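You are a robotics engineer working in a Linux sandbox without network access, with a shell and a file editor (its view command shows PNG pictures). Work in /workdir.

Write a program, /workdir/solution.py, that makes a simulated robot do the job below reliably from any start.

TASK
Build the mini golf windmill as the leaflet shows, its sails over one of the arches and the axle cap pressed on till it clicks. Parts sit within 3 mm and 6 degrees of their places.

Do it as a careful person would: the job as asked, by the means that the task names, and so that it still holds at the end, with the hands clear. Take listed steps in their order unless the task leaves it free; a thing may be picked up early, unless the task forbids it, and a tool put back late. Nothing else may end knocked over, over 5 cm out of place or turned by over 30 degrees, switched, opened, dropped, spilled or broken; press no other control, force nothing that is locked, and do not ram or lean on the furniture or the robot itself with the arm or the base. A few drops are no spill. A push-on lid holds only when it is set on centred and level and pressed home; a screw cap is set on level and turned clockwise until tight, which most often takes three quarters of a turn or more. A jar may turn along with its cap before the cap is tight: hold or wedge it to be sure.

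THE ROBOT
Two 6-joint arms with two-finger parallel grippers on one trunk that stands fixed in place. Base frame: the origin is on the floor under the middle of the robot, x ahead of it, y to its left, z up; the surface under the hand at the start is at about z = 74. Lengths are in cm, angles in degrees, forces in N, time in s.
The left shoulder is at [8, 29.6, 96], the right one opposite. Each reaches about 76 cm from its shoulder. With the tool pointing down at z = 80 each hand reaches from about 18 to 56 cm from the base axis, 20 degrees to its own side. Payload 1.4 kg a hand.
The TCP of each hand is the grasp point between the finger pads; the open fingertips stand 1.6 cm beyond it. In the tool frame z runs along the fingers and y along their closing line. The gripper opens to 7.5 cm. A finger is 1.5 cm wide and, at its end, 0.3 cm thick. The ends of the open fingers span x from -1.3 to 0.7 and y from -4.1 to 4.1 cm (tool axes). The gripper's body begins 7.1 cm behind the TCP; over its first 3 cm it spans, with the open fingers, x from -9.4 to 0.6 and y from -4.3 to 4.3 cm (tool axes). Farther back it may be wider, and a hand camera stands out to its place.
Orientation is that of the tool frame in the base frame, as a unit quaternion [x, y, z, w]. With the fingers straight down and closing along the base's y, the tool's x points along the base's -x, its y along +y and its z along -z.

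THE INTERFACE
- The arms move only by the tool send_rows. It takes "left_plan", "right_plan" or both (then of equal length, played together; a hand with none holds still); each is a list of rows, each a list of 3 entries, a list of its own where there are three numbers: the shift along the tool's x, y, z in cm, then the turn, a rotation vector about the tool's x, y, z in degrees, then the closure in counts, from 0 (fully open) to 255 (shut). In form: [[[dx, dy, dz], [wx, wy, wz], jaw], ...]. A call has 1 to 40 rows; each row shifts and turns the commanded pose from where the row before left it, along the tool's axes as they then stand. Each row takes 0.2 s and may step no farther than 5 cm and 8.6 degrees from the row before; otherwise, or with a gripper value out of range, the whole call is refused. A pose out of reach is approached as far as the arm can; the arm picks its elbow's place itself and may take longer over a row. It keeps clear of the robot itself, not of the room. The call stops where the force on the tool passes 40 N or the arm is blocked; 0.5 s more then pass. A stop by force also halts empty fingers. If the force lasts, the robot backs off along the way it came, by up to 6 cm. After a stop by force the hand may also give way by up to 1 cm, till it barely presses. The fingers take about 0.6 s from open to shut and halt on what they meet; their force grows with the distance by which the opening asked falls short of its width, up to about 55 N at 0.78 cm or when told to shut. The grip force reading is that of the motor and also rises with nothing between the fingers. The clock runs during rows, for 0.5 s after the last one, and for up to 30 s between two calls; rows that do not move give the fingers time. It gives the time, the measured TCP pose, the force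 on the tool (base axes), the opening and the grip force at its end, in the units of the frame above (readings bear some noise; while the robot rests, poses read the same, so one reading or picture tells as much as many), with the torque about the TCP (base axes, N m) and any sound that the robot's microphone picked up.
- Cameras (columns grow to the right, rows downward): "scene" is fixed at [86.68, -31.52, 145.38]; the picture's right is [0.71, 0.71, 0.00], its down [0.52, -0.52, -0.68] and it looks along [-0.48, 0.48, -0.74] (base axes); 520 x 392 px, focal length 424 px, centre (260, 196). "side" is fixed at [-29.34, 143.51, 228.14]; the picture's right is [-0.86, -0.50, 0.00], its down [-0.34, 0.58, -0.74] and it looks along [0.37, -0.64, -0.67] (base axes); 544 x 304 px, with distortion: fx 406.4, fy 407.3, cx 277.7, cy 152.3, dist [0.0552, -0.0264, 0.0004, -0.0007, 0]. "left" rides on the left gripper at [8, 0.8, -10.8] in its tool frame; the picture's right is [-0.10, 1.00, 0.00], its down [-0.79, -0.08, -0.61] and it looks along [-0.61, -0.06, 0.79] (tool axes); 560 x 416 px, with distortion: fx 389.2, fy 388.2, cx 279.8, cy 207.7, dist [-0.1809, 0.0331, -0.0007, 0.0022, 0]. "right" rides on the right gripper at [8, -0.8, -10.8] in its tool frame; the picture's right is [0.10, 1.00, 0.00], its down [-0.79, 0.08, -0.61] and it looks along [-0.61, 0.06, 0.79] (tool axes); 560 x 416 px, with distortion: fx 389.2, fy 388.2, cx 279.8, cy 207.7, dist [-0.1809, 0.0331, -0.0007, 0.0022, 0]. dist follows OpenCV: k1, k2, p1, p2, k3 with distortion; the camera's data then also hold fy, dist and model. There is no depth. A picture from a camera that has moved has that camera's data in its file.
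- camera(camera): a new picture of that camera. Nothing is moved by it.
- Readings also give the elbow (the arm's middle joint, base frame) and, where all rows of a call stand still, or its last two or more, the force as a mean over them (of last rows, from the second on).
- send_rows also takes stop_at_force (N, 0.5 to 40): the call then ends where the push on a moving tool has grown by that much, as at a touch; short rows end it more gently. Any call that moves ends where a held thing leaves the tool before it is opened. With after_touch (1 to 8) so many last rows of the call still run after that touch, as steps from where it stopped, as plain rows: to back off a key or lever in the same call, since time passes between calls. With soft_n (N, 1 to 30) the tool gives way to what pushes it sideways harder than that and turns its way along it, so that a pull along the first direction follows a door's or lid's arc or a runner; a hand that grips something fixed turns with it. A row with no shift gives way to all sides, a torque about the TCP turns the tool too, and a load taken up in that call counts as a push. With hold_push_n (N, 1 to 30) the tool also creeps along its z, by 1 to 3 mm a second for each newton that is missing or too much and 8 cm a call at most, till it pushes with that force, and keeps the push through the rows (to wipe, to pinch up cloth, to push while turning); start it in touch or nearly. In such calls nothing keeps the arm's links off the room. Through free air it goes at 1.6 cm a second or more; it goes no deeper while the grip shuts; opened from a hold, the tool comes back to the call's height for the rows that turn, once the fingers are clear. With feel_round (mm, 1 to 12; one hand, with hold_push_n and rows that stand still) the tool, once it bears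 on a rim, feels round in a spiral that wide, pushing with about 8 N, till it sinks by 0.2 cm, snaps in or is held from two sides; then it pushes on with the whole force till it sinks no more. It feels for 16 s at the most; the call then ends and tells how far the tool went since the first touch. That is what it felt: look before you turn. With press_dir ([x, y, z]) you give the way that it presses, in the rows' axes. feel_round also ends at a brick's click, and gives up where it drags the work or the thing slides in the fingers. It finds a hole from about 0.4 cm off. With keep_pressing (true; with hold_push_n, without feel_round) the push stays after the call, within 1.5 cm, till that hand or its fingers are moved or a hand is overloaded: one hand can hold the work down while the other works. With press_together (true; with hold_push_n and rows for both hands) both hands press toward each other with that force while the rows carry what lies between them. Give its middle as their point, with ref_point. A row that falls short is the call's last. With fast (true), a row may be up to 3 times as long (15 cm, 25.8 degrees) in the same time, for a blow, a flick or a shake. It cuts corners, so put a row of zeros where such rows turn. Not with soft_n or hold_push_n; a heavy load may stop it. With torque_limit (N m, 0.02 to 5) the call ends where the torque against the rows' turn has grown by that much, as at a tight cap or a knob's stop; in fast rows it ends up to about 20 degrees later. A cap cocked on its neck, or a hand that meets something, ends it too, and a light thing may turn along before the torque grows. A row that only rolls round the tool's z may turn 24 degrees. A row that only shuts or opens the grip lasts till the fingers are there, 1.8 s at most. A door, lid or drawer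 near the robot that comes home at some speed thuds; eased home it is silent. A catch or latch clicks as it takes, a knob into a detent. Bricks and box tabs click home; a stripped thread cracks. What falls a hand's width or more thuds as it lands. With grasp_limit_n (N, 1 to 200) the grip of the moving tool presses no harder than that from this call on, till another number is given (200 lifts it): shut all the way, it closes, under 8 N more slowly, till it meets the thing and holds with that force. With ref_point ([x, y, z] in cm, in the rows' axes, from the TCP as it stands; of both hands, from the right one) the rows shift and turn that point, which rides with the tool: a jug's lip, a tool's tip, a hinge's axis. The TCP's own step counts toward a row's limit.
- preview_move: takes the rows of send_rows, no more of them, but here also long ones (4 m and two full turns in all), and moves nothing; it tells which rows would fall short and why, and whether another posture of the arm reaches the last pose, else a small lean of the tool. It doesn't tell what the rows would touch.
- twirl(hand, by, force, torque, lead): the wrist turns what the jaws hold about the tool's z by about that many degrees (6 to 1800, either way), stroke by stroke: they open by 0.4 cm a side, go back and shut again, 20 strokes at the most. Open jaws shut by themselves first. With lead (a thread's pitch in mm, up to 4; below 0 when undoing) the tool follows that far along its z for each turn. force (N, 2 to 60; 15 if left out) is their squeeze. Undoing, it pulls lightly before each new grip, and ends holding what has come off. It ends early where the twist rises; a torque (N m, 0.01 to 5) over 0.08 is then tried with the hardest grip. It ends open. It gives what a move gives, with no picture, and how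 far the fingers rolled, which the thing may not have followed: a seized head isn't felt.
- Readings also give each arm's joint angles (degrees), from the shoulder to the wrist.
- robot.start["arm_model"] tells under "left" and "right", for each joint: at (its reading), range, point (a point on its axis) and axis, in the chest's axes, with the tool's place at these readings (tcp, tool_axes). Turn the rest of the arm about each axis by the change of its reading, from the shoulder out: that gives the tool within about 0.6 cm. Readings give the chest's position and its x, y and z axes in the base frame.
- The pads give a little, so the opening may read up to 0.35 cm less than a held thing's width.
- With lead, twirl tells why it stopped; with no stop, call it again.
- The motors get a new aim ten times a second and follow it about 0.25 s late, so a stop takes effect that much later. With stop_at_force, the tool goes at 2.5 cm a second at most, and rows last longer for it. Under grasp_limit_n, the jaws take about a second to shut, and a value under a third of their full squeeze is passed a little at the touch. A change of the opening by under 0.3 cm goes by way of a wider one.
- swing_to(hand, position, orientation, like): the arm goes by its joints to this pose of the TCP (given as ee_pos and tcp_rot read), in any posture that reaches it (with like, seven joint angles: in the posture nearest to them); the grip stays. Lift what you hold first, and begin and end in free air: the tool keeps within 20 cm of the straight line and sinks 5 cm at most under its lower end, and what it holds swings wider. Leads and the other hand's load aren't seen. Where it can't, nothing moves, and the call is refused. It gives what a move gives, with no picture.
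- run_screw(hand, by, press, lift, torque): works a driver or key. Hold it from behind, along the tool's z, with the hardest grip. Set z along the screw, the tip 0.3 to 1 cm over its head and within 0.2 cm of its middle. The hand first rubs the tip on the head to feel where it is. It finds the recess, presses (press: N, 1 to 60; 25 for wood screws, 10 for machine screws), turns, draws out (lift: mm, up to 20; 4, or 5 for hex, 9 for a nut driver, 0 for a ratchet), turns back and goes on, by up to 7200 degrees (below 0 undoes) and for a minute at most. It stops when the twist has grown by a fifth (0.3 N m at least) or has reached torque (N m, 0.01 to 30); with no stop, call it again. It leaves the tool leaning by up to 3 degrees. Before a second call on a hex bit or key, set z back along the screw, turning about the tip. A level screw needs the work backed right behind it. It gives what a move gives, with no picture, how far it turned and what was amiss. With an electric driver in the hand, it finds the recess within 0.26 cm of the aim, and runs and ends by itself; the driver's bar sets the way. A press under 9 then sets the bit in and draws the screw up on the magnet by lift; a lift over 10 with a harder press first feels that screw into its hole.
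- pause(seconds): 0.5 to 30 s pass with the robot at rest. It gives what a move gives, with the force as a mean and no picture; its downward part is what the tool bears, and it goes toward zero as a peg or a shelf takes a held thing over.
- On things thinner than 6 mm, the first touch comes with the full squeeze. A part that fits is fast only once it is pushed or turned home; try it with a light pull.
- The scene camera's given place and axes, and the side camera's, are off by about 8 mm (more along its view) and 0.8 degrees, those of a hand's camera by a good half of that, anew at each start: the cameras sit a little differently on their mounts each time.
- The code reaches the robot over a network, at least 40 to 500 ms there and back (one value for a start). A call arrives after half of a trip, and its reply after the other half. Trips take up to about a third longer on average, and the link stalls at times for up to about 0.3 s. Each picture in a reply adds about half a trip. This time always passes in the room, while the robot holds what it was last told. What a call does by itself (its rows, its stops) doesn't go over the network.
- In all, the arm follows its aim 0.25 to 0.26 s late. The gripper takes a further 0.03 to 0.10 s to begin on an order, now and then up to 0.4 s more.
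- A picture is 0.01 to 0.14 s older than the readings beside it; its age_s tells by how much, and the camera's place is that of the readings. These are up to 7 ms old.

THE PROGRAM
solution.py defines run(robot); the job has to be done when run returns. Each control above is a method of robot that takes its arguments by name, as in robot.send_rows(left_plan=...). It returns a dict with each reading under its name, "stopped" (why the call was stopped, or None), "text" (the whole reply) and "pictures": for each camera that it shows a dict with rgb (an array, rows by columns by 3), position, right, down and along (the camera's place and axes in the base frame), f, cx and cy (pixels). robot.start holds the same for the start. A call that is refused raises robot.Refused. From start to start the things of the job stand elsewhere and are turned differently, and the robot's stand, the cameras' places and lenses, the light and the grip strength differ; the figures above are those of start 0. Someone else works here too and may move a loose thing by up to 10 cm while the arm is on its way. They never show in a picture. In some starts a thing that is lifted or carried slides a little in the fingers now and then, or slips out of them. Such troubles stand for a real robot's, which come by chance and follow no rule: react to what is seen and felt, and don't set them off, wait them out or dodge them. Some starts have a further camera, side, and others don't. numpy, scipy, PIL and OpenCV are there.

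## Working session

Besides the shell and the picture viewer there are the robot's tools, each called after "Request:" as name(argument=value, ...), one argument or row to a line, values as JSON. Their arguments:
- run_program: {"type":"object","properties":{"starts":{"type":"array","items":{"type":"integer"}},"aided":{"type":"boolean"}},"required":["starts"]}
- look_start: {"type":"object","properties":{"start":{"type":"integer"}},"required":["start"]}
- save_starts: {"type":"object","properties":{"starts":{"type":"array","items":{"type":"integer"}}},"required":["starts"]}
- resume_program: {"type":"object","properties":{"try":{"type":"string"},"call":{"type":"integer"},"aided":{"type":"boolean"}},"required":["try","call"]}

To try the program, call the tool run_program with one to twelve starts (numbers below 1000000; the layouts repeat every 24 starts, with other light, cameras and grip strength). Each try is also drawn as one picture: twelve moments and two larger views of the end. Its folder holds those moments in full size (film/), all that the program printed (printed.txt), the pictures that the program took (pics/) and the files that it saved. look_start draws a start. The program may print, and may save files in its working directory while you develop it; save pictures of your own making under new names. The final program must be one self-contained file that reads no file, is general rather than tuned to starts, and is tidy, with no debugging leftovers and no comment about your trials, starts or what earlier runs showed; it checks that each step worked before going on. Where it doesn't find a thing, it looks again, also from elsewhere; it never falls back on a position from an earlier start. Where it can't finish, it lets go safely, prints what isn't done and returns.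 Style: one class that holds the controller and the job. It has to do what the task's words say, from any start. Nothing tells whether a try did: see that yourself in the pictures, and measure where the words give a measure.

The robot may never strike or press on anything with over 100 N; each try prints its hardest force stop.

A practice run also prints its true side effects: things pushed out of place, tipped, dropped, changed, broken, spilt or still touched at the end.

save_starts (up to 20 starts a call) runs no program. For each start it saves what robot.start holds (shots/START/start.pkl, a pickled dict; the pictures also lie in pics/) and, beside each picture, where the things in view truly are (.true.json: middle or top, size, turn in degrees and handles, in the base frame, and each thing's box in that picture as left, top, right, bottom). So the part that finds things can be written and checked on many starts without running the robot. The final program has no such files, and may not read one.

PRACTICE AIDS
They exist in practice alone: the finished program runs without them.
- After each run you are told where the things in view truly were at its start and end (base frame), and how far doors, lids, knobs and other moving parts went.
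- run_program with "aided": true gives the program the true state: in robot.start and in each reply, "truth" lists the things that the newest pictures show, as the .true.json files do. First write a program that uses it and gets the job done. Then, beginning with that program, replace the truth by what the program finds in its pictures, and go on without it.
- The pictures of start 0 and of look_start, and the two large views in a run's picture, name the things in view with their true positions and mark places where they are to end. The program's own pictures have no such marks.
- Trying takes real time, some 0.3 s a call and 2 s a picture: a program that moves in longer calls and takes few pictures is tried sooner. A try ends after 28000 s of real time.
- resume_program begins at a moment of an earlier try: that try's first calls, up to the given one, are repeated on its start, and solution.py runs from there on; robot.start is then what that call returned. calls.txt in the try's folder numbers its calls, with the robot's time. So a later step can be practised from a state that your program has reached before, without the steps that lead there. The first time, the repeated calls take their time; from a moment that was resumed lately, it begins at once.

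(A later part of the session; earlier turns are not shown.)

```bash
cd /workdir; cat src/f_see.py src/b_colour.py src/c_solid.py
```

```text
# ---------------------------------------------------------------- seeing

SCAN_STEP = 0.5  # pixels


def camera_pose(picture):
    return pose(picture["position"], axes_of(picture["right"], picture["down"], picture["along"]))


def make_view(name, picture, cast):
    """A picture with its camera's pose, the covariance of that pose and what screens its sight."""
    rgb = np.asarray(picture["rgb"], np.float32)
    red, green, blue = np.log(rgb + 12).transpose(2, 0, 1)
    tones = np.dstack([red - green, blue - green, np.log(rgb.mean(2) + 12)]) - cast
    return Record(name=name, size=np.array(rgb.shape[1::-1]), level=np.sqrt(rgb + 20),
                  tones=tones.astype(np.float32), dist=np.array(picture.get("dist", np.zeros(5))),
                  focal=np.array([picture["f"], picture.get("fy", picture["f"])]),
                  centre=np.array([picture["cx"], picture["cy"]]) - 0.5,
                  T=camera_pose(picture), cov=spread(0.9, 0.7), screens=[])


def project(view, points):
    x, y, depth = np.moveaxis((points - view.T[:3, 3]) @ view.T[:3, :3], -1, 0)
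    x, y = x / np.maximum(depth, 0.01), y / np.maximum(depth, 0.01)
    k1, k2, p1, p2, k3 = view.dist
    r2 = np.minimum(x * x + y * y, 1.5)
    k = 1 + r2 * (k1 + r2 * (k2 + r2 * k3)) + np.clip(2 * p1 * y + 2 * p2 * x, -0.1, 0.1)
    return np.stack([x * k + p2 * r2, y * k + p1 * r2], -1) * view.focal + view.centre


def sample(image, pixels):
    flat = np.clip(pixels, -9, 3000).astype(np.float32).reshape(-1, 2)
    padded = np.resize(flat, (len(flat) // 1000 + 1, 1000, 2))
    values = cv2.remap(image, padded, None, cv2.INTER_LINEAR)
    return values.reshape(-1, 3)[:len(flat)].reshape(pixels.shape[:-1] + (3,))


def shows(view, pixels):
    u, v = pixels[..., 0], pixels[..., 1]
    return (u > 3) & (v > 3) & (u < view.size[0] - 4) & (v < view.size[1] - 4)


def sees(view, points, bodies):
    """Which of the points are in the picture, hidden neither by the bodies nor by the robot."""
    seen = shows(view, project(view, points))
    for body in bodies:
        back = inv(body.T)
        local, eye = apply(back, points), apply(back, view.T[:3, 3])
        for solid in body.shape.solids:
            seen[seen] = ~hides(solid, local[seen], eye)
    seen[seen] = ~screened(apply(inv(view.T), points[seen]), np.zeros(3), view.screens)
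    return seen


def outline_of(shape, T, eye):
    """The edge points of a shape that face the eye, with the colours to expect on both sides."""
    to_eye = unit(apply(inv(T), eye) - shape.points)
    facing = np.einsum("nij,nj->ni", shape.normals, to_eye)
    crease = (facing > 0).all(1)
    i = np.flatnonzero((facing > 0).any(1) & ~(crease & (shape.only_outline | (facing.min(1) < 0.15))))
    sideways = np.cross(shape.tangents[i], to_eye[i])
    side = np.einsum("nkj,nj->nk", shape.inwards[i], sideways)
    colours = [np.where((facing[i] > 0.1) & (side * sign > 0), shape.colours[i], 0).max(1)
               for sign in (-1, 1)]
    return (apply(T, shape.points[i]), shape.tangents[i] @ T[:3, :3].T, sideways @ T[:3, :3].T,
            np.stack(colours, 1), shape.lengths[i], shape.edge[i])


def find_edges(view, bodies, others, reach):
    """The bodies' edge points that the view should show, and the picture's edges near each."""
    rows = [outline_of(body.shape, body.T, view.T[:3, 3]) for body in bodies]
    columns = [np.concatenate(column) for column in zip(*rows)]
    columns.append(np.repeat(np.arange(len(rows)), [len(row[0]) for row in rows]))
    seen = sees(view, columns[0], bodies + [b for b in others if b not in bodies])
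    points, tangents, _, colours, lengths, edge, body = (column[seen] for column in columns)
    pixels = project(view, points)
    slope = np.stack([project(view, points + 1e-3 * e) - pixels for e in EYE], 2) / 1e-3
    along = np.einsum("nij,nj->ni", slope, tangents)
    normal = unit(along) @ [[0, 1], [-1, 0]]
    bins = int(np.ceil(reach / SCAN_STEP)) + 4
    steps = np.arange(-bins, bins + 1) * SCAN_STEP
    line = pixels[:, None] + steps[:, None] * normal[:, None]
    level, tones = (sum(sample(image, line + k * unit(along)[:, None]) for k in (-1.2, 0, 1.2)) / 3
                    for image in (view.level, view.tones))
    change = ndimage.gaussian_filter1d(level, 1.3, axis=1, order=1) / SCAN_STEP
    grey = change.mean(2, keepdims=True)
    size = np.sqrt(grey[..., 0] ** 2 + 1.5 * ((change - grey) ** 2).sum(2))
    before, here, after = size[:, 3:-5], size[:, 4:-4], size[:, 5:-3]
    peak = (here > before) & (here >= after) & (here > 0.1) & shows(view, line[:, 4:-4])
    strength = peak * here ** 2 / (here ** 2 + 0.2 ** 2)
    for colour, beside in zip(colours.T, (tones[:, :-8], tones[:, 8:])):
        strength = strength * np.minimum(1, 0.05 + 1.6 * likeness(beside, colour[:, None]))
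    place = steps[4:-4] + SCAN_STEP / 2 * (before - after) / np.minimum(before - 2 * here + after, -1e-9)
    best = np.argsort(-strength, axis=1)[:, :5]
    strength = np.take_along_axis(strength, best, 1)
    return Record(points=points, pixels=pixels, body=body, edge=edge + 10000 * body,
                  gain=np.einsum("ni,nij->nj", normal, slope), strength=strength,
                  weight=np.minimum(norm(along, axis=1) * lengths / 6, 1.5),
                  offset=np.where(strength > 0, np.take_along_axis(place, best, 1), 999.0))


def edge_terms(edges, T):
    """Pixels that each edge point moves along its normal for a nudge of the pose T."""
    return np.c_[edges.gain, np.cross(edges.points - T[:3, 3], edges.gain)]


def joined(sets):
    return Record(**{key: np.concatenate([vars(s)[key] for s in sets]) for key in vars(sets[0])},
                  view=np.repeat(np.arange(len(sets)), [len(s.points) for s in sets]))


def match(offset, strength, moved, width):
    """For points moved so far along their normals: the edge that suits each best, and how well."""
    suits = strength / (1 + ((offset - moved[..., None]) / width) ** 2) ** 2
    best = suits.argmax(-1)[..., None]
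    return (np.take_along_axis(np.broadcast_to(offset, suits.shape), best, -1)[..., 0],
            np.take_along_axis(suits, best, -1)[..., 0])


def best_nudge(J, edges, mean, cov, tries=200):
    """Searches the whole prior for the nudge that lays most points on edges of the picture."""
    rng = np.random.default_rng(0)
    share = np.minimum(1, edges.weight * 300 / edges.weight.sum()) + 1e-9
    some = rng.random(len(J)) < share
    J, offset, strength = J[some], edges.offset[some], edges.strength[some]
    weight = (edges.weight / share)[some]
    d, P = np.tile(mean, (tries, 1)), np.tile(cov, (tries, 1, 1))
    chance = weight * strength.max(1) + 1e-9
    for _ in range(12):
        i = rng.choice(len(J), tries, p=chance / chance.sum())
        PJ = np.einsum("hij,hj->hi", P, J[i])
        variance = (PJ * J[i]).sum(1) + 1.0
        miss = offset[i] - (J[i] * d).sum(1)[:, None]
        odds = strength[i] ** 2 * np.exp(-0.5 * miss ** 2 / variance[:, None])
        odds = np.c_[odds, np.full(tries, 0.02)]
        k = (np.log(odds + 1e-30) + rng.gumbel(size=odds.shape)).argmax(1)
        gain = PJ / variance[:, None] * (k < offset.shape[1])[:, None]
        d += gain * miss[np.arange(tries), k % offset.shape[1]][:, None]
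        P -= gain[:, :, None] * PJ[:, None]
    d[0] = 0
    info = inv(cov)
    outer = (J[:, :, None] * J[:, None]).reshape(len(J), -1)
    for width, keep in ((4.0, tries // 4), (3.0, tries // 8), (2.0, tries // 8), (2.0, 1)):
        aim, suits = match(offset, strength, d @ J.T, width)
        score = suits @ weight - 0.5 * (((d - mean) @ info) * (d - mean)).sum(1)
        top = np.argsort(-score)[:keep]
        w = suits[top] * weight
        d = np.linalg.solve((w @ outer).reshape(-1, 6, 6) + info,
                            ((w * aim[top]) @ J + info @ mean)[..., None])[..., 0]
    return d[0]


def lock(thing, views, bodies, others):
    """Moves a view, or a body with its riders, within its covariance to where the edges roughly agree."""
    prior, sign = thing.T, -1 if thing in views else 1
    edges = joined([find_edges(view, bodies, others, 1) for view in views])
    if edges.weight.sum() < 4:
        return
    J = edge_terms(edges, thing.T)
    doubt = np.sqrt(((J @ thing.cov) * J).sum(1))
    doubts = [np.percentile(np.r_[0, doubt[edges.view == i]], 80) for i in range(len(views))]
    for factor, limit in ((2.5, 60), (0.7, 16)):
        if factor * max(doubts) > 3:
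            edges = joined([find_edges(view, bodies, others, np.clip(factor * doubt, 3, limit))
                            for view, doubt in zip(views, doubts)])
            if edges.weight.sum() >= 4:
                J = sign * edge_terms(edges, thing.T)
                move = nudge(thing.T, best_nudge(J, edges, gap(prior, thing.T), thing.cov)) @ inv(thing.T)
                for moved in bodies if sign > 0 else views:
                    moved.T = move @ moved.T


def fit(views, bodies, others=(), seek=()):
    """Moves the views and the bodies within their covariances until the bodies' edges lie on those
    in the pictures, and narrows the covariances. The things in `seek` may be many pixels off.
    Notes on each thing how much of its edges was to be `expected` and what `share` was found."""
    things = views + bodies
    priors = [thing.T for thing in things]
    for thing in seek:
        if thing in views:
            lock(thing, [thing], [b for b in bodies if b not in seek], bodies + list(others))
        else:
            lock(thing, views, [thing] + thing.riders, bodies + list(others))
    info = block_diag(*[inv(thing.cov) for thing in things])
    for widths in ((3.0, 2.0, 2.0), (1.5, 1.2, 1.2)):
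        edges = joined([find_edges(view, bodies, others, 4) for view in views])
        own = np.c_[edges.view[:, None] == range(len(views)), edges.body[:, None] == range(len(bodies))]
        J = np.hstack([edge_terms(edges, thing.T) * own[:, [i]] * (-1 if i < len(views) else 1)
                       for i, thing in enumerate(things)])
        group = np.unique(edges.edge * len(views) + edges.view, return_inverse=True)[1]
        pull = info @ np.concatenate([gap(prior, thing.T) for prior, thing in zip(priors, things)])
        d = np.zeros(len(pull))
        for width in widths:
            aim, suits = match(edges.offset, edges.strength, J @ d, width)
            # The points of one edge share their error, so a long edge counts less than its length.
            w = suits * edges.weight
            w = w / (0.4 ** 2 + 0.25 ** 2 * np.bincount(group, w)[group])
            cov = inv(info + (J.T * w) @ J)
            d = cov @ (pull + (w * aim) @ J)
        for thing, step in zip(things, d.reshape(-1, 6)):
            thing.T = nudge(thing.T, step)
    found = edges.weight * (match(edges.offset, edges.strength, J @ d, 1.5)[1] > 0.15)
    for i, thing in enumerate(things):
        thing.cov = cov[6 * i:6 * i + 6, 6 * i:6 * i + 6]
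        thing.expected = edges.weight @ own[:, i]
        thing.share = found @ own[:, i] / (thing.expected + 1e-6)


def resemblance(view, shape, R, spots, margin):
    """How much the picture looks like the shape, turned by R, at each of the spots: 0 to 1."""
    scores = np.zeros(len(spots))
    tiles = np.floor(spots[:, :2] / 16) @ [1, 100]
    for tile in np.unique(tiles):
        here = np.flatnonzero(tiles == tile)
        T = pose(spots[here].mean(0), R)
        points, _, sideways, colours, lengths, _ = outline_of(shape, T, view.T[:3, 3])
        local, eye = apply(inv(T), points), apply(inv(T), view.T[:3, 3])
        weight = lengths * norm(sideways, axis=1)
        for solid in shape.solids:
            weight = weight * ~hides(solid, local, eye)
        count = int(np.clip(weight.sum() / 4, 32, 120))
        i = np.searchsorted(weight.cumsum(), (np.arange(count) + 0.5) / count * weight.sum())
        pairs = (points[i] - T[:3, 3])[:, None] + unit(sideways[i])[:, None] * [[-margin], [margin]]
        pixels = project(view, spots[here, None, None] + pairs)
        tones = sample(view.tones, pixels)
        contrast = (tones[:, :, 0] - tones[:, :, 1]) ** 2 @ [3, 3, 1]
        alike = (likeness(tones, colours[i]) * shows(view, pixels)).prod(2)
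        scores[here] = (alike * contrast / (contrast + 0.05)).mean(1)
    return scores


# ---------------------------------------------------------------- colours

# Mean and spread of log(red / green), log(blue / green) and log brightness, after white balance.
COLOURS = {
    "any": (0.0, 0.0, 4.5, 99.0, 99.0, 99.0),
    "green": (-0.47, -0.37, 4.76, 0.24, 0.18, 0.7),
    "board": (0.21, -0.09, 4.57, 0.13, 0.13, 0.7),
    "wood": (0.22, -0.23, 4.60, 0.17, 0.17, 0.9),
    "card": (0.26, -0.23, 4.75, 0.15, 0.16, 0.9),
    "flute": (0.27, -0.18, 4.60, 0.28, 0.22, 0.9),
    "cork": (0.29, -0.26, 4.70, 0.15, 0.16, 0.9),
    "red": (0.88, -0.06, 4.40, 0.32, 0.20, 0.9),
    "white": (0.05, 0.02, 5.40, 0.13, 0.13, 0.6),
    "grey": (0.10, -0.01, 4.95, 0.12, 0.11, 0.8),
    "blue": (-0.18, 0.38, 4.65, 0.25, 0.20, 0.8),
    "yellow": (0.26, -0.80, 4.75, 0.18, 0.28, 0.9),
    "hole": (0.25, -0.25, 3.60, 0.60, 0.60, 0.7),
    "finger": (0.07, 0.05, 4.10, 0.17, 0.17, 0.7),
}
COLOUR_INDEX = {name: i for i, name in enumerate(COLOURS)}
COLOUR_TABLE = np.array(list(COLOURS.values()), np.float32)


def likeness(tones, colour):
    """How well tones (..., 3) match the colours with these indices, from 0 to 1."""
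    row = COLOUR_TABLE[colour]
    off = (tones - row[..., :3]) / row[..., 3:]
    return np.exp(-0.5 * np.einsum("...i,...i", off, off))


# ---------------------------------------------------------------- solids

# The outline's two axes and the extrusion's axis of a prism, as columns.
ALONG = {"z": EYE, "x": np.array([Y, Z, X]).T, "y": np.array([X, Z, -Y]).T}


def rect(x, y, half_x, half_y):
    return np.array([[-1, -1], [1, -1], [1, 1], [-1, 1]]) * [half_x, half_y] + [x, y]


def circle(x, y, radius, corners=28):
    a = np.arange(corners) * 2 * np.pi / corners
    return np.c_[np.cos(a), np.sin(a)] * radius * 1.004 + [x, y]


def mirrored(right_half):
    """A counter-clockwise outline from its right half, listed from the bottom up."""
    half = np.array(right_half, float)
    return np.vstack([half, half[::-1] * [-1, 1]])


def sides_of(outline):
    """Each side's ends and outward normal, and the normal of the side before it."""
    a = np.c_[outline, np.zeros(len(outline))]
    b = np.roll(a, -1, 0)
    normals = unit(np.cross(b - a, Z))
    return zip(a, b, normals, np.roll(normals, 1, 0))


def prism(outline, low, high, axis, ends, sides=None, marks=(), smooth=False, rims=(-1, 1)):
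    """An extruded outline with the colours of its ends and sides, and marks drawn on its ends.

    A mark is (outline, colour, end), with end 1 for the high end and -1 for the low one. `rims`
    names the ends whose rims are sharp; `smooth` sides show only as an outline. An edge is stored
    as its two ends, its faces' normals, the ways into these faces, their colours, and whether it
    shows only as an outline.
    """
    sides, rows = sides or ends, []
    for a, b, normal, before in sides_of(outline):
        for end in rims:
            up = Z * (high if end > 0 else low)
            rows.append((a + up, b + up, Z * end, normal, -normal, -Z * end, ends, sides, False))
        if np.cross(before, normal)[2] > 0 or before @ normal < 0.8:
            rows.append((a + Z * low, a + Z * high, normal, before, np.cross(Z, normal),
                         np.cross(before, Z), sides, sides, smooth or before @ normal > 0.8))
    for mark, colour, end in marks:
        up = Z * (high if end > 0 else low)
        for a, b, normal, _ in sides_of(mark):
            rows.append((a + up, b + up, Z * end, Z * end, normal, -normal, ends, colour, False))
    edges = np.array([row[:6] for row in rows]) @ ALONG[axis].T
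    corners = edges[:, :2].reshape(-1, 3)
    middle = (corners.min(0) + corners.max(0)) / 2
    return Record(outline=np.array(outline, float), low=low, high=high, axes=ALONG[axis],
                  edges=edges, colours=[[COLOUR_INDEX[name] for name in row[6:8]] for row in rows],
                  only_outline=[row[8] for row in rows], middle=middle,
                  radius=norm(corners - middle, axis=1).max())


def wire(corners, inside, colour, facing):
    """Lines on the outline of a thing that lies on the side of `inside`."""
    edges = np.array([(a, b, facing, -facing, inside - a, inside - a)
                      for a, b in zip(corners, corners[1:])])
    return Record(outline=None, edges=edges, colours=[[COLOUR_INDEX[colour]] * 2] * len(edges),
                  only_outline=[False] * len(edges))


def hides(solid, points, eye):
    """Whether the prism lies between each point and the eye, all in its own frame."""
    hidden = np.zeros(len(points), bool)
    rays, away = unit(eye - points), solid.middle - points
    near = np.flatnonzero((away * away).sum(1) - (away * rays).sum(1) ** 2 < solid.radius ** 2 + 0.1)
    if len(near) == 0:
        return hidden
    start = (points[near] + 0.03 * rays[near]) @ solid.axes
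    way = eye @ solid.axes - start
    ends = np.array([solid.low + 1e-3, solid.high - 1e-3])
    t = np.clip(np.sort((ends - start[:, 2:]) / (way[:, 2:] + 1e-12)), 0, 1)
    keep = t[:, 1] > t[:, 0]
    near, start, way, t = near[keep], start[keep], way[keep], t[keep]
    a = solid.outline[None] - start[:, None, :2]
    e = np.roll(solid.outline, -1, 0) - solid.outline
    wx, wy = way[:, :1], way[:, 1:2]
    det = wx * e[:, 1] - wy * e[:, 0] + 1e-12
    on_ray = (a[..., 0] * e[:, 1] - a[..., 1] * e[:, 0]) / det
    on_side = (a[..., 0] * wy - a[..., 1] * wx) / det
    crossing = (on_side >= 0) & (on_side < 1) & (on_ray > t[:, :1])
    hidden[near] = (crossing.sum(1) % 2 == 1) | (crossing & (on_ray < t[:, 1:])).any(1)
    return hidden


def make_shape(pieces, step=0.4, hulls=None):
    """A rigid thing made of prisms, with sample points along all its edges."""
    edges = np.concatenate([p.edges for p in pieces])
    lengths = norm(edges[:, 1] - edges[:, 0], axis=1)
    counts = np.maximum(1, np.round(lengths / step)).astype(int)
    edge = np.repeat(np.arange(len(edges)), counts)
    share = np.concatenate([(np.arange(n) + 0.5) / n for n in counts])[:, None]
    edges = edges[edge]
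    return Record(solids=[p for p in pieces if p.outline is not None], edge=edge,
                  points=edges[:, 0] * (1 - share) + edges[:, 1] * share,
                  tangents=unit(edges[:, 1] - edges[:, 0]), normals=edges[:, 2:4],
                  inwards=edges[:, 4:6], lengths=(lengths / counts)[edge],
                  colours=np.concatenate([p.colours for p in pieces])[edge],
                  only_outline=np.concatenate([p.only_outline for p in pieces])[edge],
                  hulls=np.array(hulls or [hull(p.edges[:, :2].reshape(-1, 3)) for p in pieces]))


def hulls_of(body):
    return list(body.shape.hulls @ inv(body.T))
```

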